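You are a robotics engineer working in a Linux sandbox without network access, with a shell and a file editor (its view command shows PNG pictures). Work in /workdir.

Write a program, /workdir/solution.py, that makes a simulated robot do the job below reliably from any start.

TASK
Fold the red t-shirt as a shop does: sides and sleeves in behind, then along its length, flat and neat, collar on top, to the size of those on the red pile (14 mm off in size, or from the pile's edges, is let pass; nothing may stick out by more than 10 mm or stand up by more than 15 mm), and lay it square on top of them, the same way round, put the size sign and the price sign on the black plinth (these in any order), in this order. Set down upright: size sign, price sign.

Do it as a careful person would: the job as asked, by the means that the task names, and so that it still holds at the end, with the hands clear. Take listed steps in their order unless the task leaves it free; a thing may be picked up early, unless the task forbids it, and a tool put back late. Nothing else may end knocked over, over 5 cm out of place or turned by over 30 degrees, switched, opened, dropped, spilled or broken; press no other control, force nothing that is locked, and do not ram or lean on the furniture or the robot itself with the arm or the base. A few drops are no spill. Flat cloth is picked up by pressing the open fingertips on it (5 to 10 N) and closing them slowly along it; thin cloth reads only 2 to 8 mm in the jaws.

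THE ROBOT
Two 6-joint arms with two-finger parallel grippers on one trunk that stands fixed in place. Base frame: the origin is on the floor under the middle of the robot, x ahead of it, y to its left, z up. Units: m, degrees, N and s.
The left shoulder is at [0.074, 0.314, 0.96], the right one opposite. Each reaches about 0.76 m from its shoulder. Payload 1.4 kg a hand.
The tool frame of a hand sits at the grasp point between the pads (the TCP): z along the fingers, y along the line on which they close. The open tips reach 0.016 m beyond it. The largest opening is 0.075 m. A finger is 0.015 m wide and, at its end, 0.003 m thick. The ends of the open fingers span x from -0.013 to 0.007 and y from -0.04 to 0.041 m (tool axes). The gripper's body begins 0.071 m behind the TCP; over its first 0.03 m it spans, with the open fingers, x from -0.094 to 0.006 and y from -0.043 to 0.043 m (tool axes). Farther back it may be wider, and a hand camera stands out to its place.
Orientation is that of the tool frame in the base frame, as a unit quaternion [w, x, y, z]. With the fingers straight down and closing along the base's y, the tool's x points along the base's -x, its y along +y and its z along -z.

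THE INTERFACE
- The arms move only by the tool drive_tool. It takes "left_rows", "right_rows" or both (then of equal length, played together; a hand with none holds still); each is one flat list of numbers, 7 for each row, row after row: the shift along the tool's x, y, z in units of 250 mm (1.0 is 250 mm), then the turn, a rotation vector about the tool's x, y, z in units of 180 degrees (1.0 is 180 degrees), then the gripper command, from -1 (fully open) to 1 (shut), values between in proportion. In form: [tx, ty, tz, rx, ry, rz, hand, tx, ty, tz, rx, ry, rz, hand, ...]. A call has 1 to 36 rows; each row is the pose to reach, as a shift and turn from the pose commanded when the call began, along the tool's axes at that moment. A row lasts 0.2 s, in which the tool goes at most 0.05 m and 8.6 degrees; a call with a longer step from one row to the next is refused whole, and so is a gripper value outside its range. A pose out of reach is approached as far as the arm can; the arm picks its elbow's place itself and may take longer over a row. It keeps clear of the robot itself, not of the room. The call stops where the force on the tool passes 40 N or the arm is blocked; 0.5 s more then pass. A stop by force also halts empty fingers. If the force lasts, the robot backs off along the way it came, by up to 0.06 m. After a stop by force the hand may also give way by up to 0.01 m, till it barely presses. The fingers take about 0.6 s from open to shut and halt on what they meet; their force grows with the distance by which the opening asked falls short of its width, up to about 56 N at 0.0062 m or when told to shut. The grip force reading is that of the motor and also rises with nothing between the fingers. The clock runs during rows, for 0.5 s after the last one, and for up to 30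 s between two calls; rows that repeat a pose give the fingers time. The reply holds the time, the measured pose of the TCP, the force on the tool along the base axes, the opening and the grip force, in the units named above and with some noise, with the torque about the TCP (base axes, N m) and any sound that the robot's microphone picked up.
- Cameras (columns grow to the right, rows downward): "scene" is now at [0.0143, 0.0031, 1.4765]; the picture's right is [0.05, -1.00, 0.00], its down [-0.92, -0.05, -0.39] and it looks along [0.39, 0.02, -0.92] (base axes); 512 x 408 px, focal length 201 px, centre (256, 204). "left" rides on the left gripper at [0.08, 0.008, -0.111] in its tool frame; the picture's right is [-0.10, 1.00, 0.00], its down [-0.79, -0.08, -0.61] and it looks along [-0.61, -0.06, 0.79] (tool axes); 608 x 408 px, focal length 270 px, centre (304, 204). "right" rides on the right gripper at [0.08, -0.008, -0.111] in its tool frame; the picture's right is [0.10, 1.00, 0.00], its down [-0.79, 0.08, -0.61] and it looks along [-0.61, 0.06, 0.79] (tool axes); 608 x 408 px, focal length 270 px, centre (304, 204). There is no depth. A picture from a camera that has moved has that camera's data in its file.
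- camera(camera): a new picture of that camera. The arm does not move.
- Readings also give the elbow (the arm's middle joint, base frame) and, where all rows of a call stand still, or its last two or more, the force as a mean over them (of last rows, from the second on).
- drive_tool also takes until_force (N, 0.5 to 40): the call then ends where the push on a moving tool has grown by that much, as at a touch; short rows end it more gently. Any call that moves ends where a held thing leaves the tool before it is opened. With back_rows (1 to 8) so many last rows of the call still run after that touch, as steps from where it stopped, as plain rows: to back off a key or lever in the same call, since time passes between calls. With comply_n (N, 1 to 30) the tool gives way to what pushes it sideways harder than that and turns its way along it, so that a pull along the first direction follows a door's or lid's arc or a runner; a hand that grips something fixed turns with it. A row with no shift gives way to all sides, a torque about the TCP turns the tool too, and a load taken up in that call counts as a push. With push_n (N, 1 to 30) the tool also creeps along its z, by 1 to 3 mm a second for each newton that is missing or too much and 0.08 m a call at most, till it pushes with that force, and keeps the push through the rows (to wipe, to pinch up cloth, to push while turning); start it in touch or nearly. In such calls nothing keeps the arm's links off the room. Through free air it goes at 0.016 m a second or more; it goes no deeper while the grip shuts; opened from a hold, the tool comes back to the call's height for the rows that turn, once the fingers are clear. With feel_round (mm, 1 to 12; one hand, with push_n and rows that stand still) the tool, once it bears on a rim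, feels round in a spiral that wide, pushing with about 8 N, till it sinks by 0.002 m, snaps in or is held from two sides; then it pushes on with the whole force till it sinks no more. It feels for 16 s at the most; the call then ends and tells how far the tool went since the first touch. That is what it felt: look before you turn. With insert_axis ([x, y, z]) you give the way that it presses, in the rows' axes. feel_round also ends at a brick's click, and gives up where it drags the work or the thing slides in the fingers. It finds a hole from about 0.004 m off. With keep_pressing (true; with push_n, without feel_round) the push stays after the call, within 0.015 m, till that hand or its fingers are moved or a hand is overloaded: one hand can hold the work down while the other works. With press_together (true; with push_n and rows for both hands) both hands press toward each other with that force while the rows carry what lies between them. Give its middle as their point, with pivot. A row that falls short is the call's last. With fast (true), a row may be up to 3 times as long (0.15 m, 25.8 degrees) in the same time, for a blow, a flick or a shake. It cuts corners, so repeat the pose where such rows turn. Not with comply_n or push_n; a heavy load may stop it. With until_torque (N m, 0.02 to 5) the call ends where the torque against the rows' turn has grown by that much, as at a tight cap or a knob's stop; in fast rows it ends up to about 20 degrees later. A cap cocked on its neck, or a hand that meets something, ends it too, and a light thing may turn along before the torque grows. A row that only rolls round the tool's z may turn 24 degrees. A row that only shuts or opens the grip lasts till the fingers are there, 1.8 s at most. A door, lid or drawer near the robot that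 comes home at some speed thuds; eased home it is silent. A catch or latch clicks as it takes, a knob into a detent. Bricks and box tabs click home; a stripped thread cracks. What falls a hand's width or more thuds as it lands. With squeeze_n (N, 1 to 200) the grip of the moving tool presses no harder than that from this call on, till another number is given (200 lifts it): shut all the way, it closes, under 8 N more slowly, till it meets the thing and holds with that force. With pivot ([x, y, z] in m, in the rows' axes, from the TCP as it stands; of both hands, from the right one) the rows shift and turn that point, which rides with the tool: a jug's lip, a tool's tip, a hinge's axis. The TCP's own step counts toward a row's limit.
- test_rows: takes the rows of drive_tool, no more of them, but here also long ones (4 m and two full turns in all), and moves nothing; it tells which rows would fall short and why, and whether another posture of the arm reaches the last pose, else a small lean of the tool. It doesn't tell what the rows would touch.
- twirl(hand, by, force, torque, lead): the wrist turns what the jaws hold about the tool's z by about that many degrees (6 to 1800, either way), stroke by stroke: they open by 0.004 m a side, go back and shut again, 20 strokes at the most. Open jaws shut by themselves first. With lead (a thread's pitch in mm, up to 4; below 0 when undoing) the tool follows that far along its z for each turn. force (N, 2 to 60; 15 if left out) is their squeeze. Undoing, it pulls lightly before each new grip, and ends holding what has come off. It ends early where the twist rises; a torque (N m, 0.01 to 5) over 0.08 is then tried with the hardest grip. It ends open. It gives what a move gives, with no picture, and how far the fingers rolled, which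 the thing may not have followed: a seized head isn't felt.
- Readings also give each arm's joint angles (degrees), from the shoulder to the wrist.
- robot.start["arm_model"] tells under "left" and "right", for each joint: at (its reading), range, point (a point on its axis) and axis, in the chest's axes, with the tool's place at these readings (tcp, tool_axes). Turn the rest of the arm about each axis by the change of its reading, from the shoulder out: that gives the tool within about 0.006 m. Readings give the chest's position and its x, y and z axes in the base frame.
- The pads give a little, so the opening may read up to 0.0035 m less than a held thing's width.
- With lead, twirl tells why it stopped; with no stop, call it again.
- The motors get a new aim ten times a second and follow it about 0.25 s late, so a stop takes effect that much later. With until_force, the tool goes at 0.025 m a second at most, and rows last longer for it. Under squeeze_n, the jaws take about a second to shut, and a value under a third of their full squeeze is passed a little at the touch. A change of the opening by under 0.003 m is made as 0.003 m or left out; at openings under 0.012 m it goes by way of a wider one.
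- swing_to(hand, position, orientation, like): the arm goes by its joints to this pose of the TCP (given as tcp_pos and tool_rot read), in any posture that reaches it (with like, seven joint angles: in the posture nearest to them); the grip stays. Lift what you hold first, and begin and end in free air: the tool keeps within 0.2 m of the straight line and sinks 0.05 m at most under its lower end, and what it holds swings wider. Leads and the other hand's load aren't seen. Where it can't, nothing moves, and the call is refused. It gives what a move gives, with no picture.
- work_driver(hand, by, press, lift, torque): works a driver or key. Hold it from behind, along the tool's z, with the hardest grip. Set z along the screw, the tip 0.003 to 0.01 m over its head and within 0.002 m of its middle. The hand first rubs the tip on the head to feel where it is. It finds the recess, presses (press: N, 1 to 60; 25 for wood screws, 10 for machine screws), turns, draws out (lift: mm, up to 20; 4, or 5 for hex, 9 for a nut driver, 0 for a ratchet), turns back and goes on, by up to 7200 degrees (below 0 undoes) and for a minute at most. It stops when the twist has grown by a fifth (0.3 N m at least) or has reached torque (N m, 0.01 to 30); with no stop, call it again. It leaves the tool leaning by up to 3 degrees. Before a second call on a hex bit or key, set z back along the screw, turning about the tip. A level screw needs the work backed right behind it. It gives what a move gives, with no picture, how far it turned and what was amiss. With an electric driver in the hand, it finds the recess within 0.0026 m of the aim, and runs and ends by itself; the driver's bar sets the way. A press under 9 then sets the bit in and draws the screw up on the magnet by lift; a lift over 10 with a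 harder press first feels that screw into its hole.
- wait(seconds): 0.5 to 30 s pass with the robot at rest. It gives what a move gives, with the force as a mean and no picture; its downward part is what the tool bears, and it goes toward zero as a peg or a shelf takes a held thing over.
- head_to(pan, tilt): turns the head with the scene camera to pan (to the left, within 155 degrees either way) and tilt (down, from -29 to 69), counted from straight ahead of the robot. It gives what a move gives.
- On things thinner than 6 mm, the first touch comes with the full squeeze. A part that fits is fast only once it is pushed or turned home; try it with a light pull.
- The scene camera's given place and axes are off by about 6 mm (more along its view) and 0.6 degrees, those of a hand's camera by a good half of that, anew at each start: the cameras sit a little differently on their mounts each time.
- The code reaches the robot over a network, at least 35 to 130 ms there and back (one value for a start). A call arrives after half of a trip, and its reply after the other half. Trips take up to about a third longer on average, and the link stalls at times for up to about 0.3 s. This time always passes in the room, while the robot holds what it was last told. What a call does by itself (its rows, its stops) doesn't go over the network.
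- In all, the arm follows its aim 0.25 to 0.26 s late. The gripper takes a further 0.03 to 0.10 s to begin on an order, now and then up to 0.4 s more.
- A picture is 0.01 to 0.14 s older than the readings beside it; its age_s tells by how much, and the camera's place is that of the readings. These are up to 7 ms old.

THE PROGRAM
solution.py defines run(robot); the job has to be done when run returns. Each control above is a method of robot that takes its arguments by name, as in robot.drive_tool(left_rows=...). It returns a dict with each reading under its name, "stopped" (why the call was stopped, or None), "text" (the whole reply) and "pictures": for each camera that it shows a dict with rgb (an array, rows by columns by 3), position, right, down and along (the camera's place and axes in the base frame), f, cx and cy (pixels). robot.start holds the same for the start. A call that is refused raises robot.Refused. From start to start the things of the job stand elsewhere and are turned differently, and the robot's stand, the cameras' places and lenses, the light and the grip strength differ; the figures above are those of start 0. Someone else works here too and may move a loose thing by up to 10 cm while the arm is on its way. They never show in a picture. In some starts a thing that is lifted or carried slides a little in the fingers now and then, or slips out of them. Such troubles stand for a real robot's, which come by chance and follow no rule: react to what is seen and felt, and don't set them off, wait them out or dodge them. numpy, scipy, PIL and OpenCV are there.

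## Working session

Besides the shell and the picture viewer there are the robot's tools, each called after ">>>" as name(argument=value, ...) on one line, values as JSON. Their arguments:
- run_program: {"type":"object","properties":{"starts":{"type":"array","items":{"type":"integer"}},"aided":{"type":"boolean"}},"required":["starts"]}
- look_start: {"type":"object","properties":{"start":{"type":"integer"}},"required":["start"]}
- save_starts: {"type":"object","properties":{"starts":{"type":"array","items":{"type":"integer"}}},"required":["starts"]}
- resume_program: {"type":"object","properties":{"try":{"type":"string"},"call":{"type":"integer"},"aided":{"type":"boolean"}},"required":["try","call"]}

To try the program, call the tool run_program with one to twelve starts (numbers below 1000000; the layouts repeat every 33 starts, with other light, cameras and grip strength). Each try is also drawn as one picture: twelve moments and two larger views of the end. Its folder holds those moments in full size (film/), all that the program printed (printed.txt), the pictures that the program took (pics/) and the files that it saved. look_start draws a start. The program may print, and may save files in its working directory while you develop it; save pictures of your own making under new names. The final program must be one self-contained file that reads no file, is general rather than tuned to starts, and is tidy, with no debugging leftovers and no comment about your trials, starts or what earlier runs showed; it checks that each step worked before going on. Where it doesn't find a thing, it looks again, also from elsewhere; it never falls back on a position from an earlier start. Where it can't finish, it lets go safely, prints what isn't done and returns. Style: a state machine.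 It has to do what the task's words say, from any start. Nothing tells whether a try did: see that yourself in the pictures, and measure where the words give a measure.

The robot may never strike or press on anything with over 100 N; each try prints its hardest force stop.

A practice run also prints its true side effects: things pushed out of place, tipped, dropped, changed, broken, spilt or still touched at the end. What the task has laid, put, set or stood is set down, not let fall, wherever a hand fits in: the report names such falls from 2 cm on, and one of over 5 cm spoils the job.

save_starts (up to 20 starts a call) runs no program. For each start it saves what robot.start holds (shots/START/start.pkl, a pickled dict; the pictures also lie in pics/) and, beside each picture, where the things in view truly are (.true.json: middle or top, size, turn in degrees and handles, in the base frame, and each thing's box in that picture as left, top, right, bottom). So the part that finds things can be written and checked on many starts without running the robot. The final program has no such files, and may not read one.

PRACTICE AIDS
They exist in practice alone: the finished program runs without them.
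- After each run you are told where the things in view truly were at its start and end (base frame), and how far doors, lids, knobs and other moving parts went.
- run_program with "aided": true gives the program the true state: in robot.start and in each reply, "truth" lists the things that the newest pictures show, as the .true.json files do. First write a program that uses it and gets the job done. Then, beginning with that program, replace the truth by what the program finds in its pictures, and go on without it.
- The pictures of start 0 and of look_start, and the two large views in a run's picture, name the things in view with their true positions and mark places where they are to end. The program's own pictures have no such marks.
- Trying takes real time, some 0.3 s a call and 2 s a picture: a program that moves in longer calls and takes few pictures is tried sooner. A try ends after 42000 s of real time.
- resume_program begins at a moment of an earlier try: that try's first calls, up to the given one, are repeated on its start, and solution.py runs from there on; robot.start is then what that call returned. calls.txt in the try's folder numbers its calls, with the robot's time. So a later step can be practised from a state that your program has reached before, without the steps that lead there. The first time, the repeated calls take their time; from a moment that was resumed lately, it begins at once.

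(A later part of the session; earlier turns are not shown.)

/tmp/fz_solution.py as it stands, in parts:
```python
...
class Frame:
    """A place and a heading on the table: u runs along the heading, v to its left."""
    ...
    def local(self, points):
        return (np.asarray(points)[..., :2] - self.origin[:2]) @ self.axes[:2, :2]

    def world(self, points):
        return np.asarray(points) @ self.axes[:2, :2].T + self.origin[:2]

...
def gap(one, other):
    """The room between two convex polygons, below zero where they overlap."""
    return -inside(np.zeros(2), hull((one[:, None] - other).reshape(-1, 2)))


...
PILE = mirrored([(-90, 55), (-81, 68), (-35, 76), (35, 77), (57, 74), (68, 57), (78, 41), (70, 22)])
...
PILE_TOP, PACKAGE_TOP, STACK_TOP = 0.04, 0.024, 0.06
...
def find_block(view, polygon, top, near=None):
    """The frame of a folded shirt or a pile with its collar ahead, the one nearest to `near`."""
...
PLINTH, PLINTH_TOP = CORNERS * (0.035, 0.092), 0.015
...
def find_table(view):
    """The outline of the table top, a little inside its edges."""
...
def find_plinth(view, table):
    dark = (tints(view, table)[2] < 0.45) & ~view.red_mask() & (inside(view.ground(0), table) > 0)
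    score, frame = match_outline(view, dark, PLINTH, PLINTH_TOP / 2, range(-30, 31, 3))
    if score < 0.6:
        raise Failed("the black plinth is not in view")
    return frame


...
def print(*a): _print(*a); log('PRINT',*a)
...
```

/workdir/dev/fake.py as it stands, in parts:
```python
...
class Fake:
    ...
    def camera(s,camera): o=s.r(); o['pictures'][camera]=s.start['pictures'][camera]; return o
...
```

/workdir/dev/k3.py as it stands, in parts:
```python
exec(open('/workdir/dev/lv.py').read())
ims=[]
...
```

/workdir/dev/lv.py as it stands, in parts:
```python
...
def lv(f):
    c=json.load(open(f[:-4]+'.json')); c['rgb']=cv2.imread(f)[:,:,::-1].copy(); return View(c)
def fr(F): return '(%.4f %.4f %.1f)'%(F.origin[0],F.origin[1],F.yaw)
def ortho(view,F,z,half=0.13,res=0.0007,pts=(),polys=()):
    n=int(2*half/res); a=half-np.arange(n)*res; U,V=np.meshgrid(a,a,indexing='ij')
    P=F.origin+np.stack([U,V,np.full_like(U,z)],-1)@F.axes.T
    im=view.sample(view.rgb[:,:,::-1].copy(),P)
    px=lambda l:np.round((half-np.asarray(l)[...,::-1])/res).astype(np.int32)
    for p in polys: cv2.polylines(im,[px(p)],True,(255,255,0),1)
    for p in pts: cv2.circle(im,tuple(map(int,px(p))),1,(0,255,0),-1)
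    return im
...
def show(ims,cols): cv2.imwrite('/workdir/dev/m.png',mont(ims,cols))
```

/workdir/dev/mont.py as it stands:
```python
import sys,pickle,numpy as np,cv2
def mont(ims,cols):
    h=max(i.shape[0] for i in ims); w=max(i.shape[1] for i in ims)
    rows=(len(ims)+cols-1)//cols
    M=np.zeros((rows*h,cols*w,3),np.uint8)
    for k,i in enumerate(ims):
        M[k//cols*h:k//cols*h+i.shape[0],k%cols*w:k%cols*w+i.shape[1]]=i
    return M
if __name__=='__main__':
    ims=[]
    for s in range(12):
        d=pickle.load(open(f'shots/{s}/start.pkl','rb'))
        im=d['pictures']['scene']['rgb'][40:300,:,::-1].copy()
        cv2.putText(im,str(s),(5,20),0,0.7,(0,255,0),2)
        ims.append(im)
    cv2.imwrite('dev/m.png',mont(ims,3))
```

```bash
cd /workdir && cat src/g_job.py
```

```text
# ---------------------------------------------------------------- the job

HEAD_POSES = ((-5, 58), (-25, 52), (20, 64))
FOLDING, LAYING, RETURNING = "folding the t-shirt", "laying it on the pile", "sliding the pile back"
SIZING, SQUARING = "getting it to the pile's size", "getting it square with the pile"
SIGNS = "standing the signs on the plinth"
LET_PASS = 0.014
ATTEMPTS, VISITS = 4, 16  # how often a state may fail in a row, and how often it may be entered
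PILE_MEETS, PACKAGE_MEETS = -0.12, 0.07  # the y at which both hands reach the pile and the folded t-shirt
PILE_REACH = 0.6  # the largest x at which they reach the pile there


class Job:
    """A state machine. Each state looks, acts, checks the outcome and gives the next state."""

    def __init__(self, robot):
        self.arms = Arms(robot)
        self.troubles = (Failed, robot.Refused, ValueError, spatial.QhullError)  # the last two: too little to fit to
        self.table = self.edge = self.plinth = self.pile = self.home = self.shirt = self.spot = None
        self.sides, self.visits = list(HANDS), []
        self.to_do = [FOLDING, LAYING, SIGNS]

    def run(self):
        state, failures = self.survey, 0
        while state:
            self.visits.append(state)
            if failures >= ATTEMPTS or self.visits.count(state) > VISITS:
                state = self.return_pile if state in (self.fetch_pile, self.stack, self.flatten) else None
                failures = 0
                continue
            try:
                state, failures = state(), 0
            except self.troubles as trouble:
                print(f"{state.__name__}: {trouble}")
                failures += 1
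                if not self.let_go():
                    break
        print("Not done: " + ", ".join(self.to_do) if self.to_do else "The job is done.")

    # ------------------------------------------------------------ looking

    def find(self, finder):
        """What the finder makes of a view from the head; it looks again from elsewhere if need be."""
        for attempt, pose in enumerate(HEAD_POSES):
            if attempt:
                self.arms.turn_head(*pose)
            try:
                return finder(self.arms.look("scene"))
            except Failed as trouble:
                last = trouble
            finally:
                if attempt:
                    self.arms.turn_head(*HEAD_POSES[0])
        raise last

    def find_shirt(self, outline, keep=off_cuffs, turned=0):
        """Finds the shirt anew by the outline that it should have by now. Gives the view, with the pile left out."""
        def finder(view):
            view = view.without(self.pile, PILE * 1.05, PILE_TOP)
            yaws = self.shirt.yaw + np.arange(-30, turned + 31, 3)
            score, frame = match_outline(view, view.red_mask(), outline, CLOTH, yaws)
            if score < 0.6:
                raise Failed("the t-shirt does not have the shape that it should")
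            return view, fit_outline(view.lift(view.cloth_edges(), 0.003), frame, outline, keep)[0]

        view, self.shirt = self.find(finder)
        return view

    def find_unmoved_part(self):
        """Finds the shirt by the parts that the fold of the present side leaves where they are."""
        sign = SIGN[self.sides[0]]
        outline, sure = (SHIRT, off_cuffs) if len(self.sides) == 2 else (HALF_FOLDED, off_lower_sides)
        return self.find_shirt(outline, lambda local: sure(local) & (sign * local[:, 1] < 0.045))

    def find_package(self):
        def finder(view):
            view = view.without(self.pile, PILE * 1.05, PILE_TOP)
            return view, find_block(view, PACKAGE, PACKAGE_TOP, self.shirt)

        view, self.shirt = self.find(finder)
        return view

    def find_pile(self, outline, top):
        """Finds the bare pile, leaving out the shirt, which has this outline and height by now."""
        def finder(view):
            return find_block(view.without(self.shirt, outline, top), PILE, PILE_TOP, self.pile)

        self.pile = self.find(finder)

    def locate_sign(self, view, name):
        return find_sign(view, self.table, self.plinth, name)

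    def find_signs(self):
        return {name: self.find(lambda view: self.locate_sign(view, name)) for name in SIGN_NAMES}

    # ------------------------------------------------------------ helpers

    def park(self, hands=HANDS):
        for hand in hands:
            self.arms.park(hand)

    def choose_spot(self):
        """The place for the folding: near the robot, and far enough from the pile for the hands to work."""
        self.spot = Frame((max(self.edge + 0.012, 0.265), max(self.pile.world(PILE)[:, 1].max() + 0.205, 0)), 0)

    def meeting(self):
        return Frame((max(self.edge + 0.095, 0.4), PACKAGE_MEETS), 0)

    def slide_pile(self, goal, stances):
        push, stroke = plan_push(self.pile, goal, stances, [Block(self.plinth, PLINTH, PLINTH_TOP)])
        push_pile(self.arms, *stroke)
        self.pile = push.end

    def let_go(self):
        """Lowers what is held, opens the hands and takes them away."""
        arms = self.arms
        try:
            for hand in HANDS[::-1]:
                if arms.opening[hand] < HOLDS_CLOTH < arms.width(hand):
                    arms.shift({hand: UP * min(SIGN_GRIP - arms.height(hand), 0)}, until_force=25)
                arms.grip([hand], max(arms.opening[hand], min(arms.width(hand) + 0.03, FULL_OPEN)), 3,
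                          squeeze_n=FULL_SQUEEZE)
                arms.rise([hand], 0.12)
            self.park(sorted(HANDS, key=lambda hand: -arms.tip(hand)[0][0]))
        except self.troubles as trouble:
            print(f"The hands could not be taken away: {trouble}")
            return False
        return True

    def bring_sign(self, hand, name, signs, goals):
        """Takes a sign to one of the goals, with a close look from over it before the grip."""
        blocks = [Block(self.plinth, PLINTH, PLINTH_TOP), Block(self.pile, CORNERS * (LENGTH, WIDTH) / 2, 0.08)]
        blocks += [signs[other] for other in SIGN_NAMES if other != name]
        sign = signs[name]
        for _ in range(4):
            grip, goal, route = plan_sign(hand, sign, goals, self.table, blocks)
            self.arms.travel(hand, *grip.hover(sign.frame, sign.base), grip.opening)
            view = self.arms.look(hand)
            before, sign = sign.frame, self.locate_sign(view, name)
            turned = wrap(sign.frame.yaw - before.yaw, 180)
            sign = sign_block(Frame(sign.frame.origin, before.yaw + turned), sign.base)
            route = grip.possible(sign.frame, sign.base, blocks) and sign_route(grip, sign, goal, self.table, blocks)
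            if route and sign.frame.distance(before) < 0.015 and abs(turned) < 20:
                take_sign(self.arms, view, self.table, sign, grip)
                move_sign(self.arms, sign, grip, goal, route)
                if goal.base and not stands_upright(self.arms.look(hand), self.table, self.plinth, name):
                    self.to_do.append(f"standing the {name} upright")
                return self.park([hand])
        raise Failed(f"the {name} is not where the hand can take it")

    def free_places(self, xs, ys, yaws, signs, name):
        """Places on the table that are well clear of the other sign."""
        frames = [Frame((x, y), yaw) for x, y, yaw in itertools.product(xs, ys, yaws)]
        return [sign_block(frame) for frame in frames if inside(frame.origin, self.table) > 0.055
                and all(frame.distance(sign.frame) > 0.11 for other, sign in signs.items() if other != name)]

    # ------------------------------------------------------------ states

    def survey(self):
        """Calibrates hands and cameras on the open shirt, and finds the things."""
        arms = self.arms
        arms.calibration = Calibration()
        self.park()
        arms.turn_head(*HEAD_POSES[0])
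        shirt = self.find(find_open_shirt)
        shots = [arms.shot("scene")]
        for hand in HANDS:
            for posture in survey_poses(hand, shirt, 8):
                arms.swing(hand, posture.joints, FULL_OPEN)
                shots.append(arms.shot(hand))
            arms.park(hand)
        if self.find(find_open_shirt).distance(shirt) > 0.004:
            raise Failed("the t-shirt has been moved")
        self.shirt, shares = arms.calibration.fit(shots, shirt)
        if np.median(shares) < 0.7:
            raise Failed("the views of the t-shirt don't agree")
        self.table = self.find(find_table)
        xs = np.arange(0.1, 0.6, 0.002)
        self.edge = xs[np.argmax(inside(np.column_stack([xs, 0 * xs]), self.table) > 0)]
        self.plinth = self.find(lambda view: find_plinth(view, self.table))
        self.find_pile(SHIRT, CLOTH)
        self.choose_spot()
        return self.clear_room

    def clear_room(self):
        """Stands the signs aside where they are in the way of the folding."""
        room = hull(np.vstack([self.shirt.world(SHIRT), self.spot.world(CORNERS * (0.2, 0.225) + (0.17, 0)),
                               self.meeting().world([(0.02, 0.225), (0.12, 0.225)])]))
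        signs = self.find_signs()
        in_the_way = [name for name in SIGN_NAMES if gap(signs[name].outline, room) < 0.025]
        if not in_the_way:
            return self.centre_shirt
        name = max(in_the_way, key=lambda name: signs[name].frame.origin[1])
        goals = self.free_places(np.arange(0.3, 0.6, 0.03), np.arange(0.3, 0.6, 0.03), (0, 90, 180, 270), signs, name)
        goals = sorted((goal for goal in goals if gap(goal.outline, room) > 0.06),
                       key=lambda goal: goal.frame.distance(signs[name].frame) + 0.5 * abs(goal.frame.origin[0] - 0.42))
        self.bring_sign("left", name, signs, goals)
        return self.clear_room

    def centre_shirt(self):
        """Draws the open shirt to where both arms reach all of it."""
        self.find_shirt(SHIRT)
        ahead, aside = self.spot.local(self.shirt.at(0.2, 0)) - (0.2, 0)
        if ahead > 0.025 or abs(aside) > 0.025 or abs(self.shirt.yaw) > 6:
            u = 0.04 if ahead > 0.45 * abs(aside) else 0.17  # drawn sideways by its hem, it would wrinkle
            holds = {hand: (u, 0.1 * SIGN[hand], 0, 0) for hand in HANDS}
            press_and_drag(self.arms, holds, self.shirt.way_to(self.spot))
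            self.park()
            self.shirt = self.spot
            self.find_shirt(SHIRT)
        return self.fold_hem_corner

    def fold_hem_corner(self):
        hand = self.sides[0]
        self.find_shirt(SHIRT if len(self.sides) == 2 else HALF_FOLDED)
        fold_corner(self.arms, hand, self.shirt)
        self.park([hand])
        view = self.find_unmoved_part()
        check_side(view, self.shirt, SIGN[hand], 0.04)
        return self.fold_side

    def fold_side(self):
        hand = self.sides[0]
        view = self.find_unmoved_part()
        fold_sleeve(self.arms, hand, self.shirt, find_sleeve(view, self.shirt, SIGN[hand]))
        self.park([hand])
        view = self.find_shirt(HALF_FOLDED if len(self.sides) == 2 else STRIP, off_lower_sides)
        check_side(view, self.shirt, SIGN[hand], STRIP_LENGTH)
        self.sides.pop(0)
        return self.fold_hem_corner if self.sides else self.turn_round

    def turn_round(self):
        """Turns the collar to the robot, so that it points away after the last fold, as on the pile."""
        self.find_shirt(STRIP, off_lower_sides, turned=90)
        if self.shirt.yaw > 160:
            return self.fold_length
        middle = self.spot.moved(STRIP_LENGTH / 2 - 0.01 * (self.spot.origin[0] > self.edge + 0.03), 0, 176)
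        quarter_turn(self.arms, self.shirt, middle.moved(-STRIP_LENGTH / 2, 0))
        self.park(HANDS[::-1])
        return self.turn_round

    def fold_length(self):
        view = self.find_shirt(STRIP, off_lower_sides)
        self.shirt = fold_across(self.arms, view, self.shirt)
        self.park()
        self.to_do[self.to_do.index(FOLDING)] = SIZING
        return self.line_up

    def line_up(self):
        """Slides the package to the left, which makes room for the pile between the arms."""
        view = self.find_package()
        size = np.ptp(self.shirt.local(block_edges(view, self.shirt, PACKAGE, PACKAGE_TOP)), axis=0)
        if SIZING in self.to_do and np.abs(size - np.ptp(PACKAGE, axis=0)).max() < LET_PASS:
            self.to_do.remove(SIZING)
        goal = self.meeting()
        ahead, aside = goal.local(self.shirt.origin)
        if ahead < 0.03 and -0.012 < aside < 0.025 and abs(self.shirt.yaw) < 12:
            self.find_pile(PACKAGE * 1.05, PACKAGE_TOP)
            self.home = self.pile
            self.to_do.append(RETURNING)
            return self.fetch_pile
        shift_package(self.arms, "left", self.shirt, goal)
        self.park(["left"])
        self.shirt = goal
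        return self.line_up

    def fetch_pile(self):
        """Slides the pile, a push at a time, to where both hands reach it."""
        x, y, _ = self.home.origin
        goal = Frame((np.clip(x - 0.2 * (PILE_MEETS - y), min(x, 0.47), PILE_REACH - 0.035), PILE_MEETS), 4)
        self.find_pile(PACKAGE * 1.05, PACKAGE_TOP)
        x, y, _ = self.pile.origin
        if x < PILE_REACH and y > PILE_MEETS - 0.02 and abs(self.pile.yaw - goal.yaw) < 12:
            return self.stack
        self.slide_pile(goal, BARE_STANCES)
        return self.fetch_pile

    def stack(self):
        self.find_package()
        opening = LAY_OPENING if self.visits.count(self.stack) == 1 else FULL_OPEN  # wider jaws reach more of the hem
        lay_on_pile(self.arms, lift_package(self.arms, self.shirt, opening), self.pile.moved(*LAY_ALLOWANCE))
        self.to_do[self.to_do.index(LAYING)] = SQUARING
        return self.flatten

    def flatten(self):
        pat_down(self.arms, self.pile)
        self.park()
        view = self.arms.look("scene")
        beyond = np.abs(self.pile.local(block_edges(view, self.pile, PILE, STACK_TOP))) - (LENGTH / 2, WIDTH / 2)
        if (beyond > LET_PASS).sum() < 0.02 * len(beyond) and print_place(view, self.pile, STACK_TOP) < 0:
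            self.to_do.remove(SQUARING)
        return self.return_pile

    def return_pile(self):
        """Slides the pile, a push at a time, back to where it stood, but not tight against the plinth."""
        tight = max(0.025 - gap(self.home.world(PILE), self.plinth.world(PLINTH)), 0)
        goal = Frame(self.home.origin + tight * unit(self.home.origin - self.plinth.origin), 0.75 * self.home.yaw)
        if LAYING in self.to_do:
            self.find_pile(PACKAGE * 1.1, PACKAGE_TOP)
        else:
            self.pile = self.find(lambda view: find_block(view, PILE, STACK_TOP, self.pile))
        leeway = np.interp(self.visits.count(self.return_pile), (3, 7), (1, 1.3))
        if self.pile.distance(self.home) < 0.029 * leeway and abs(self.pile.yaw - self.home.yaw) < 17 * leeway:
            self.to_do.remove(RETURNING)
            return None if LAYING in self.to_do else self.place_signs
        self.slide_pile(goal, LOADED_STANCES)
        return self.return_pile

    def place_signs(self):
        """The left hand brings each sign to the middle of the table, the right one from there to the plinth."""
        signs = self.find_signs()
        waiting = [name for name in SIGN_NAMES if inside(self.plinth.local(signs[name].outline), PLINTH).min() < 0.003]
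        if not waiting:
            self.to_do.remove(SIGNS)
            return None
        name = min(waiting, key=lambda name: signs[name].frame.origin[1])
        if signs[name].frame.origin[1] > 0.06:
            xs = np.clip(self.plinth.origin[0], 0.335, 0.39) + vec(0, 0.04, 0.08)
            self.bring_sign("left", name, signs, self.free_places(xs, (0, 0.04), (0, 180, 90, 270), signs, name))
        else:
            taken = [self.plinth.local(signs[other].frame.origin)[1] for other in SIGN_NAMES if other not in waiting]
            v = 0.043 if taken and taken[0] < 0 else -0.043
            goals = [sign_block(self.plinth.moved(u, v, yaw), PLINTH_TOP) for u in (0, -0.011) for yaw in (-90, 90)]
            self.bring_sign("right", name, signs, goals)
        return self.place_signs


def run(robot):
    Job(robot).run()
```

```bash
cd /workdir && ls runs/114_start40018 runs/114_start40018/film && ls runs/114_start40018/pics/*.png | tail -42 | xargs -n1 basename | tr '\n' ' '; echo; sed -n 225,345p runs/114_start40018/calls.txt | tr '\n' ';'; cat dev/rev.py; cat dev/b.sh; cat dev/e26.py
```

```text
runs/114_start40018:
calls.txt
film
film.png
pics
printed.txt
solution.py

runs/114_start40018/film:
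00_0s.png
01_63s.png
02_127s.png
03_193s.png
04_284s.png
05_348s.png
06_459s.png
07_554s.png
08_634s.png
09_660s.png
10_721s.png
11_752s.png
192_scene.png 210_scene.png 219_scene.png 220_scene.png 221_scene.png 228_scene.png 235_scene.png 242_scene.png 243_scene.png 252_left.png 253_right.png 271_scene.png 272_scene.png 279_scene.png 286_scene.png 293_scene.png 304_scene.png 311_scene.png 322_scene.png 333_scene.png 340_scene.png 351_scene.png 352_scene.png 353_scene.png 355_left.png 357_left.png 367_scene.png 368_scene.png 370_right.png 373_right.png 385_right.png 387_scene.png 388_scene.png 390_left.png 393_left.png 404_scene.png 405_scene.png 407_right.png 410_right.png 420_right.png 422_scene.png 423_scene.png 
225 429.1 s drive_tool;226 430.3 s drive_tool;227 431.3 s drive_tool;228 432.5 s drive_tool;229 433.4 s drive_tool;230 436.6 s drive_tool;231 439.8 s drive_tool;232 442.9 s drive_tool;233 445.7 s drive_tool;234 446.6 s drive_tool;235 452.7 s drive_tool;236 458.9 s drive_tool;237 458.9 s camera;238 459.0 s camera;239 465.5 s drive_tool;240 466.8 s drive_tool;241 467.8 s drive_tool;242 470.9 s drive_tool;243 472.7 s drive_tool;244 479.2 s drive_tool;245 479.2 s camera;246 485.8 s drive_tool;247 487.1 s drive_tool;248 488.1 s drive_tool;249 491.2 s drive_tool;250 493.0 s drive_tool;251 499.5 s drive_tool;252 499.6 s camera;253 505.8 s drive_tool;254 507.2 s drive_tool;255 508.1 s drive_tool;256 512.5 s drive_tool;257 514.2 s drive_tool;258 520.4 s drive_tool;259 520.4 s camera;260 526.5 s drive_tool;261 527.9 s drive_tool;262 528.8 s drive_tool;263 531.5 s drive_tool;264 532.6 s drive_tool;265 534.0 s drive_tool;266 535.3 s drive_tool;267 536.1 s drive_tool;268 541.9 s drive_tool;269 542.7 s drive_tool;270 542.7 s camera;271 545.2 s drive_tool;272 546.6 s drive_tool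;273 547.6 s drive_tool;274 550.3 s drive_tool;275 552.1 s drive_tool;276 554.5 s drive_tool;277 554.5 s camera;278 560.6 s drive_tool;279 562.0 s drive_tool;280 563.0 s drive_tool;281 565.4 s drive_tool;282 566.5 s drive_tool;283 567.9 s drive_tool;284 569.0 s drive_tool;285 569.8 s drive_tool;286 575.8 s drive_tool;287 576.6 s drive_tool;288 576.6 s camera;289 582.8 s drive_tool;290 584.1 s drive_tool;291 585.1 s drive_tool;292 587.8 s drive_tool;293 589.5 s drive_tool;294 590.9 s drive_tool;295 592.0 s drive_tool;296 592.8 s drive_tool;297 598.6 s drive_tool;298 599.4 s drive_tool;299 599.4 s camera;300 601.8 s drive_tool;301 603.1 s drive_tool;302 604.1 s drive_tool;303 606.9 s drive_tool;304 608.7 s drive_tool;305 611.1 s drive_tool;306 611.1 s camera;307 617.5 s drive_tool;308 618.8 s drive_tool;309 619.8 s drive_tool;310 621.9 s drive_tool;311 623.7 s drive_tool;312 625.0 s drive_tool;313 626.2 s drive_tool;314 626.9 s drive_tool;315 633.2 s drive_tool;316 634.0 s drive_tool;317 634.0 s camera;318 634.2 s camera;319 634.4 s camera;320 637.8 s drive_tool;321 637.8 s camera;322 639.2 s drive_tool;323 639.2 s camera;324 640.7 s drive_tool;325 643.6 s drive_tool;326 644.6 s drive_tool;327 645.3 s drive_tool;328 650.5 s drive_tool;329 651.7 s drive_tool;330 653.6 s drive_tool;331 655.4 s drive_tool;332 660.4 s drive_tool;333 660.5 s camera;334 660.7 s camera;335 665.9 s drive_tool;336 665.9 s camera;337 667.2 s drive_tool;338 667.9 s drive_tool;339 668.0 s camera;340 669.4 s drive_tool;341 672.3 s drive_tool;342 673.1 s drive_tool;343 673.9 s drive_tool;344 681.6 s drive_tool;345 683.4 s drive_tool;
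def revive(job,state,shirt):
    """Rebuild the job's knowledge from the pictures of an unaided try."""
    d=[x for x in sorted(glob.glob('/workdir/runs/*_start%d'%number())) if len(glob.glob(x+'/pics/0[0-4]*.png'))>15][-1]
    fs=sorted(glob.glob(d+'/pics/*.png'))[3:]
    def load(f):
        j=json.load(open(f[:-3]+'json')); j['rgb']=cv2.imread(f)[:,:,::-1]; return View(j)
    a=job.arms; rel={}
    for h in HANDS:
        _,v,(p,R)=a.shot(h); rel[h]=((v.origin-p)@R,R.T@v.axes)
    shots=[]
    for f in fs[1:18]:
        c=f.split('_')[-1][:-4]; v=load(f)
        if c=='scene': shots.append((c,v,None))
        else:
            R=v.axes@rel[c][1].T; shots.append((c,v,(v.origin-R@rel[c][0],R)))
    sh,shares=a.calibration.fit(shots,find_open_shirt(shots[0][1])); log('revived',np.median(shares))
    v=a.calibration.view(*shots[0]); job.table=find_table(v); xs=np.arange(0.1,0.6,0.002)
    job.edge=xs[np.argmax(inside(np.column_stack([xs,0*xs]),job.table)>0)]
    job.plinth=find_plinth(v,job.table); job.pile=find_block(v.without(sh,SHIRT,CLOTH),PILE,PILE_TOP); job.choose_spot()
    job.shirt=shirt; job.sides=[]; FIRST[0]=state
def run(robot):
    job=Job(robot); revive(job,*REVIVE); setup(job)
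    try: job.run()
    except Stop: pass
    except Exception: log('CRASH',traceback.format_exc()); _print('CRASH')
    log('END t',LT[0])
#!/bin/sh
cd /workdir; cat src/[a-x]_*.py dev/dbg.py "$@" > solution.py; python3 -m py_compile solution.py && echo built
def setup(job):
    def laid(j):
        if not getattr(j,'judged',0): j.judged=1; measure(j.arms,j.pile,'laid',z=0.045,side=False); truths('end')
    def fin(j):
        if j.judged==1: j.judged=2; measure(j.arms,j.pile,'final',z=0.045); truths('end')
    BEFORE['return_pile']=laid; BEFORE['place_signs']=fin
    BEFORE['stack']=lambda j: measure(j.arms,j.shirt,'pk',hand='left',side=False)
```

```bash
cd /workdir && cat src/d_arms.py; cat dev/lv.py
```

```text
# ---------------------------------------------------------------- arms

ROW_SECONDS, ROW_SHIFT, ROW_TURN, MAX_ROWS = 0.2, 0.045, 7.5, 36
PARK = vec(65, 15, 85, 78, 0, 0)


class Arms:
    """Moves the fingertips in the calibrated frame."""

    def __init__(self, robot):
        self.robot = robot
        self.calibration = Calibration()
        self.reading = robot.wait(seconds=0.5)
        self.aim = {hand: self.read_pose(hand) for hand in HANDS}
        self.opening = {hand: self.width(hand) for hand in HANDS}

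    def read_pose(self, hand):
        w, x, y, z = self.reading[hand + "_tool_rot"]
        return np.array(self.reading[hand + "_tcp_pos"], float), Rotation.from_quat([x, y, z, w]).as_matrix()

    def width(self, hand):
        return self.reading[hand + "_gripper_width"]

    def tip(self, hand, pose=None):
        """Where the fingertips are, and the tool's attitude."""
        pos, rot = self.calibration.to_true(hand, *(pose or self.read_pose(hand)))
        return pos + rot @ TIP, rot

    def target(self, hand):
        """Where the fingertips were last sent."""
        return self.tip(hand, self.aim[hand])

    def shot(self, camera):
        view = View(self.robot.camera(camera=camera)["pictures"][camera])
        return camera, view, None if camera == "scene" else self.read_pose(camera)

    def look(self, camera):
        return self.calibration.view(*self.shot(camera))

    def turn_head(self, pan, tilt):
        self.reading = self.robot.head_to(pan=pan, tilt=tilt)

    def play(self, rows, **options):
        """Plays each hand's rows of (position, attitude, opening), given as the readings count them."""
        for first in range(0, len(next(iter(rows.values()))), MAX_ROWS):
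            arguments = {}
            for hand, own in rows.items():
                part, (start, axes) = own[first:first + MAX_ROWS], self.aim[hand]
                arguments[hand + "_rows"] = np.concatenate(
                    [np.r_[(pos - start) @ axes / 0.25, log_turn(axes.T @ rot) / np.pi,
                           np.clip(1 - 2 * opening / FULL_OPEN, -1, 1)] for pos, rot, opening in part]).tolist()
                self.aim[hand], self.opening[hand] = part[-1][:2], part[-1][2]
            self.reading = self.robot.drive_tool(**arguments, **options)
            if self.reading["stopped"] or not all(self.arrived(hand) for hand in rows):
                self.aim.update({hand: self.read_pose(hand) for hand in rows})
                return False
        return True

    def arrived(self, hand):
        """Whether the hand is near its aim, after some time to catch up."""
        for _ in range(3):
            (pos, rot), (aim, axes) = self.read_pose(hand), self.aim[hand]
            if np.linalg.norm(pos - aim) < 0.045 and np.linalg.norm(log_turn(rot.T @ axes)) < 0.25:
                return True
            self.reading = self.robot.wait(seconds=0.5)
        return False

    def follow(self, paths, opening=None, speed=0.15, **options):
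        """Takes each hand's fingertips straight through poses of (tip, attitude); the opening changes on the way."""
        stations = {hand: [self.aim[hand]] + [self.calibration.to_read(hand, tip - rot @ TIP, rot) for tip, rot in path]
                    for hand, path in paths.items()}
        legs = {hand: [(pos, rot, to - pos, log_turn(rot.T @ to_rot)) for (pos, rot), (to, to_rot) in zip(own, own[1:])]
                for hand, own in stations.items()}
        counts = np.ceil(np.max([[max(np.linalg.norm(shift) / min(speed * ROW_SECONDS, ROW_SHIFT),
                                      np.degrees(np.linalg.norm(twist)) / ROW_TURN, 1) for _, _, shift, twist in own]
                                 for own in legs.values()], axis=0))
        rows = {}
        for hand, own in legs.items():
            poses = [(pos + shift * f, rot @ exp_turn(twist * f))
                     for (pos, rot, shift, twist), count in zip(own, counts) for f in np.arange(1, count + 1) / count]
            first = self.opening[hand]
            openings = np.linspace(first, first if opening is None else opening, len(poses) + 1)[1:]
            rows[hand] = [(*pose, width) for pose, width in zip(poses, openings)]
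        return self.play(rows, **options)

    def move(self, hand, tip, rot=None, **options):
        return self.follow({hand: [(tip, self.target(hand)[1] if rot is None else rot)]}, **options)

    def shift(self, steps, **options):
        """Moves each hand by its step, leaning it where the arm is too short."""
        paths = {}
        for hand, step in steps.items():
            tip, rot = self.target(hand)
            tips = [tip + step * f for f in np.linspace(0, 1, int(np.linalg.norm(step) / 0.03) + 2)[1:]]
            paths[hand] = [(t, lean_to_reach(hand, t, rot)) for t in tips]
        longest = max(map(len, paths.values()))
        return self.follow({hand: path + path[-1:] * (longest - len(path)) for hand, path in paths.items()}, **options)

    def trim(self, hand, tip, within=0.0015, **options):
        """Takes out what the soft joints fall short of `tip`."""
        for _ in range(3):
            miss = tip - self.tip(hand)[0]
            if np.linalg.norm(miss) < within:
                break
            self.move(hand, self.target(hand)[0] + np.clip(miss, -0.006, 0.006), **options)

    def catch_up(self, hands):
        """Brings fingertips that trail on the table to their aim: goes beyond it by as much, and back."""
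        paths = {}
        for hand in hands:
            aim, rot = self.target(hand)
            beyond = aim + np.clip(aim - self.tip(hand)[0], -0.025, 0.025) * (1, 1, 0)
            paths[hand] = [(beyond, lean_to_reach(hand, beyond, rot, slack=0.008))] * 3 + [(aim, rot)]
        return self.follow(paths, speed=0.07)

    def bear_down(self, hands, force):
        """Presses on the table till both the force reading and the give of the soft arm come up to this force."""
        for _ in range(3):
            steps = {}
            for hand in hands:
                tip, aim = self.tip(hand)[0], self.target(hand)[0]
                stiffness = np.interp(np.linalg.norm((tip - arm_base(hand))[:2]), (0.35, 0.6), (2300, 900))
                borne = min(stiffness * (tip[2] - aim[2]), self.reading[hand + "_force"][2])
                steps[hand] = np.clip((borne - force) / stiffness, -0.005, 0.005)
            if max(map(abs, steps.values())) < 0.001:
                break
            self.follow({hand: [(self.target(hand)[0] + step * UP, self.target(hand)[1])]
                         for hand, step in steps.items()})

    def grip(self, hands, opening, rows=1, **options):
        return self.play({hand: [(*self.aim[hand], opening)] * rows for hand in hands}, **options)

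    def height(self, hand):
        return self.tip(hand)[0][2] - TABLE

    def rise(self, hands, height, **options):
        """Lifts the fingertips to `height` over the table."""
        return self.shift({hand: UP * max(height - self.height(hand), 0) for hand in hands}, **options)

    def swing(self, hand, joints, opening=None):
        """Goes to a posture by the joints, keeping above the things on the table."""
        start = Posture(hand, *self.aim[hand]).joints
        ends = [self.aim[hand][0][2], forward(hand, joints)[0][2]]
        for count in range(2, 200):
            fractions = np.linspace(0, 1, count)
            poses = []
            for f in (fractions + 0.5 - 0.5 * np.cos(np.pi * fractions)) / 2:
                posture = start + (joints - start) * f
                while forward(hand, posture)[0][2] < min(min(ends) + 0.1 * np.sin(np.pi * f), TABLE + 0.16) - 0.002:
                    posture[1] -= 0.25
                poses.append(forward(hand, posture))
            if all(np.linalg.norm(a[0] - b[0]) < ROW_SHIFT and np.degrees(np.linalg.norm(log_turn(a[1].T @ b[1])))
                   < ROW_TURN for a, b in zip(poses, poses[1:])):
                break
        opening = self.opening[hand] if opening is None else opening
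        if not self.play({hand: [(*pose, opening) for pose in poses[1:]]}):
            raise Failed(f"the {hand} arm was stopped on its way")

    def travel(self, hand, tip, rot, opening=None):
        posture = Posture(hand, *self.calibration.to_read(hand, tip - rot @ TIP, rot))
        if not posture.reachable(0.005, JOINT_RANGES):
            raise Failed(f"the {hand} hand can't reach {np.round(tip, 2)}")
        self.swing(hand, posture.joints, opening)

    def park(self, hand):
        """Takes the hand aside. There it hangs free, so it shows whether the robot has the same aim as the program."""
        for _ in range(3):
            self.swing(hand, PARK * (SIGN[hand], 1, 1, 1, 1, 1))
            if np.linalg.norm(self.read_pose(hand)[0] - self.aim[hand][0]) < 0.008:
                break
            self.aim[hand] = self.read_pose(hand)

import json,glob,os,sys
src=''.join(open(f).read() for f in sorted(glob.glob('/workdir/src/[a-x]_*.py')))
exec(src)
np.set_printoptions(precision=4,suppress=True,linewidth=170)
def lv(f):
    c=json.load(open(f[:-4]+'.json')); c['rgb']=cv2.imread(f)[:,:,::-1].copy(); return View(c)
def fr(F): return '(%.4f %.4f %.1f)'%(F.origin[0],F.origin[1],F.yaw)
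def ortho(view,F,z,half=0.13,res=0.0007,pts=(),polys=()):
    n=int(2*half/res); a=half-np.arange(n)*res; U,V=np.meshgrid(a,a,indexing='ij')
    P=F.origin+np.stack([U,V,np.full_like(U,z)],-1)@F.axes.T
    im=view.sample(view.rgb[:,:,::-1].copy(),P)
    px=lambda l:np.round((half-np.asarray(l)[...,::-1])/res).astype(np.int32)
    for p in polys: cv2.polylines(im,[px(p)],True,(255,255,0),1)
    for p in pts: cv2.circle(im,tuple(map(int,px(p))),1,(0,255,0),-1)
    return im
sys.path.insert(0,'/workdir/dev')
from mont import mont
def show(ims,cols): cv2.imwrite('/workdir/dev/m.png',mont(ims,cols))
```

```bash
cd /workdir && cat > solution.py <<'EOF'
def run(robot):
    print(robot.start["text"])
    for c in ("scene","right"):
        robot.camera(camera=c)
EOF
```

```text
(no output)
```

>>> resume_program(try="114_start40018", call=263, aided=true)

```text
start 40018: the program ran to its end; ended at 532 s after 2 calls; force stops 1, the hardest at 43 N; side effects: tee pile was pushed out of place; picture: runs/115_start40018/film.png
truly, at the start (base frame, m): red t-shirt middle [0.473, -0.021, 0.742], its own corners (two of the hem, then the upper outer ends) [[0.327, -0.194, 0.742], [0.265, 0.068, 0.745], [0.511, 0.202, 0.743], [0.607, -0.205, 0.743]], the middle of its top edge [0.63, 0.016, 0.742], 100% lying open; size sign middle [0.247, 0.277, 0.761], turned -47.0 degrees; black plinth top [0.265, -0.39, 0.755], turned -90.0 degrees; price sign middle [0.406, 0.27, 0.761], turned -65.0 degrees; folded red t-shirt middle [0.406, -0.48, 0.77], turned -93.0 degrees; folded red t-shirt middle [0.403, -0.48, 0.75], turned -95.0 degrees
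truly, at the end (base frame, m): red t-shirt middle [0.386, -0.392, 0.791], its own corners (two of the hem, then the upper outer ends) [[0.45, -0.39, 0.79], [0.439, -0.43, 0.793], [0.42, -0.355, 0.794], [0.385, -0.416, 0.786]], the middle of its top edge [0.45, -0.425, 0.782], 29% lying open; size sign middle [0.312, 0.359, 0.761], turned 0.0 degrees; black plinth top [0.265, -0.39, 0.755], turned -90.0 degrees; price sign middle [0.429, 0.388, 0.761], turned -1.0 degrees; folded red t-shirt middle [0.398, -0.399, 0.75], turned -104.0 degrees; folded red t-shirt middle [0.402, -0.39, 0.77], turned -104.0 degrees
t: 531.5
left_tcp_pos: [0.1876, 0.5752, 0.9894]
left_tool_rot: [0.015, -0.536, 0.844, 0.009]
left_force: [-0.3, 2.1, 1.5]
left_moment: [-0.05, -0.01, -0.03]
left_gripper_width: 0.0455
left_finger_force: 0.1
left_joint angles: [-65.1, 14.8, 0.0, 85.4, 77.9, 89.9, -0.3]
left_elbow: [0.0971, 0.3789, 1.215]
right_tcp_pos: [0.3812, -0.3024, 0.7576]
right_tool_rot: [-0.109, -0.662, 0.734, -0.103]
right_force: [4.1, 6.1, 7.7]
right_moment: [0.21, 0.38, -0.23]
right_gripper_width: 0.0748
right_finger_force: 0.1
right_joint angles: [15.0, 38.2, 0.0, 114.5, 33.2, 106.2, -68.2]
right_elbow: [0.237, -0.2529, 1.1681]
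right joints allow a turn about the tool's z of: [200.0, -40.0]
chest position: [-0.0001, 0.0002, 0.9598]
chest axes: [[1.0, 0.0, 0.0001], [0.0, 1.0, -0.0002], [-0.0001, 0.0002, 1.0]]
head pan, tilt: [-5.0, 58.1]
stops so far: 1, the hardest at 43 N
stopped in row 11 (right hand): the force on the tool passed its limit at 43 N (the readings are from after the stop); the commanded pose is now the measured one
```

```bash
cd /workdir && ls runs/115_start40018/pics; cat dev/v.py; python3 dev/v.py 2 1.5 $(ls runs/115_start40018/pics/*scene.png | tail -1) $(ls runs/115_start40018/pics/*right.png | tail -1)
```

```text
308_scene.json
308_scene.png
309_right.json
309_right.png
import sys,cv2,numpy as np,glob
sys.path.insert(0,'/workdir/dev')
from mont import mont
# usage: v.py cols scale file[:x0,y0,x1,y1] ...
cols=int(sys.argv[1]);sc=float(sys.argv[2]);ims=[]
for a in sys.argv[3:]:
    f,*c=a.split(':')
    for g in sorted(glob.glob(f)):
        im=cv2.imread(g)
        if c:
            x0,y0,x1,y1=map(int,c[0].split(','));im=im[y0:y1,x0:x1]
        s=float(c[1]) if len(c)>1 else sc
        im=cv2.resize(im,None,fx=s,fy=s,interpolation=cv2.INTER_CUBIC if s>1 else cv2.INTER_AREA)
        cv2.putText(im,(g.split('/')[1].split('start')[-1]+' ' if g.startswith('runs') else '')+g.split('/')[-1][:-4],(3,14),0,0.5,(0,255,0),1)
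        ims.append(im)
cv2.imwrite('/workdir/dev/m.png',mont(ims,cols))
```

View /workdir/dev/m.png

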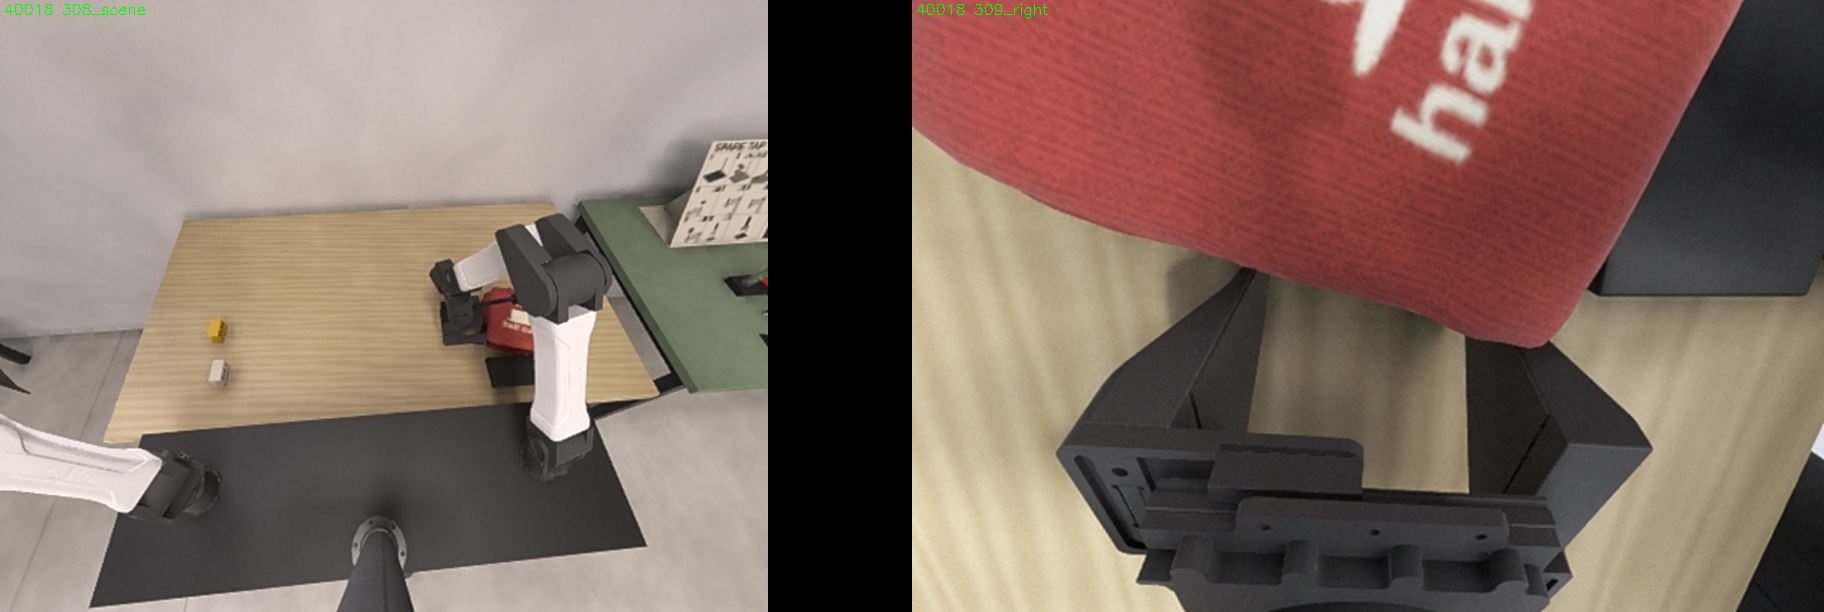

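```bash
cd /workdir && grep -n "^PLINTH" src/*.py; cat > dev/t114.py <<'EOF'
exec(open('/workdir/dev/lv.py').read())
d=sys.argv[1]
fs=sorted(glob.glob(d+'/pics/*scene.png'))
v0=lv(fs[1]); table=find_table(v0); pl=find_plinth(v0,table); print('plinth',fr(pl))
k=int(sys.argv[2]); k2=int(sys.argv[3])
P=Frame((0.45,-0.13),4); ims=[]
for f in fs:
    n=int(os.path.basename(f)[:3])
    if k<=n<=k2:
        v=lv(f); P=find_block(v,PILE,STACK_TOP,P); print(n,fr(P),'gap %.3f'%gap(P.world(PILE),pl.world(PLINTH)))
        F=Frame((0.38,-0.33),0)
        im=ortho(v,F,0.008,half=0.25,res=0.0014,polys=[F.local(P.world(PILE)),F.local(pl.world(PLINTH))]); cv2.putText(im,str(n),(3,14),0,0.5,(0,90,0),1); ims.append(im)
show(ims,5)
EOF
python3 dev/t114.py runs/114_start40018 272 351
```

```text
src/b_view2.py:7:PLINTH, PLINTH_TOP = CORNERS * (0.035, 0.092), 0.015
plinth (0.2700 -0.3850 3.0)
272 (0.3933 -0.1245 2.2) gap 0.097
279 (0.3951 -0.1860 2.6) gap 0.036
286 (0.4011 -0.2479 -0.4) gap 0.010
293 (0.3989 -0.3744 -10.3) gap -0.006
304 (0.4000 -0.3942 -15.5) gap -0.008
311 (0.4011 -0.3829 -6.9) gap -0.002
322 (0.3995 -0.4126 -12.8) gap -0.009
333 (0.3961 -0.4365 -13.6) gap -0.014
340 (0.3981 -0.4234 -2.4) gap -0.004
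351 (0.4002 -0.4365 -3.4) gap -0.002
```

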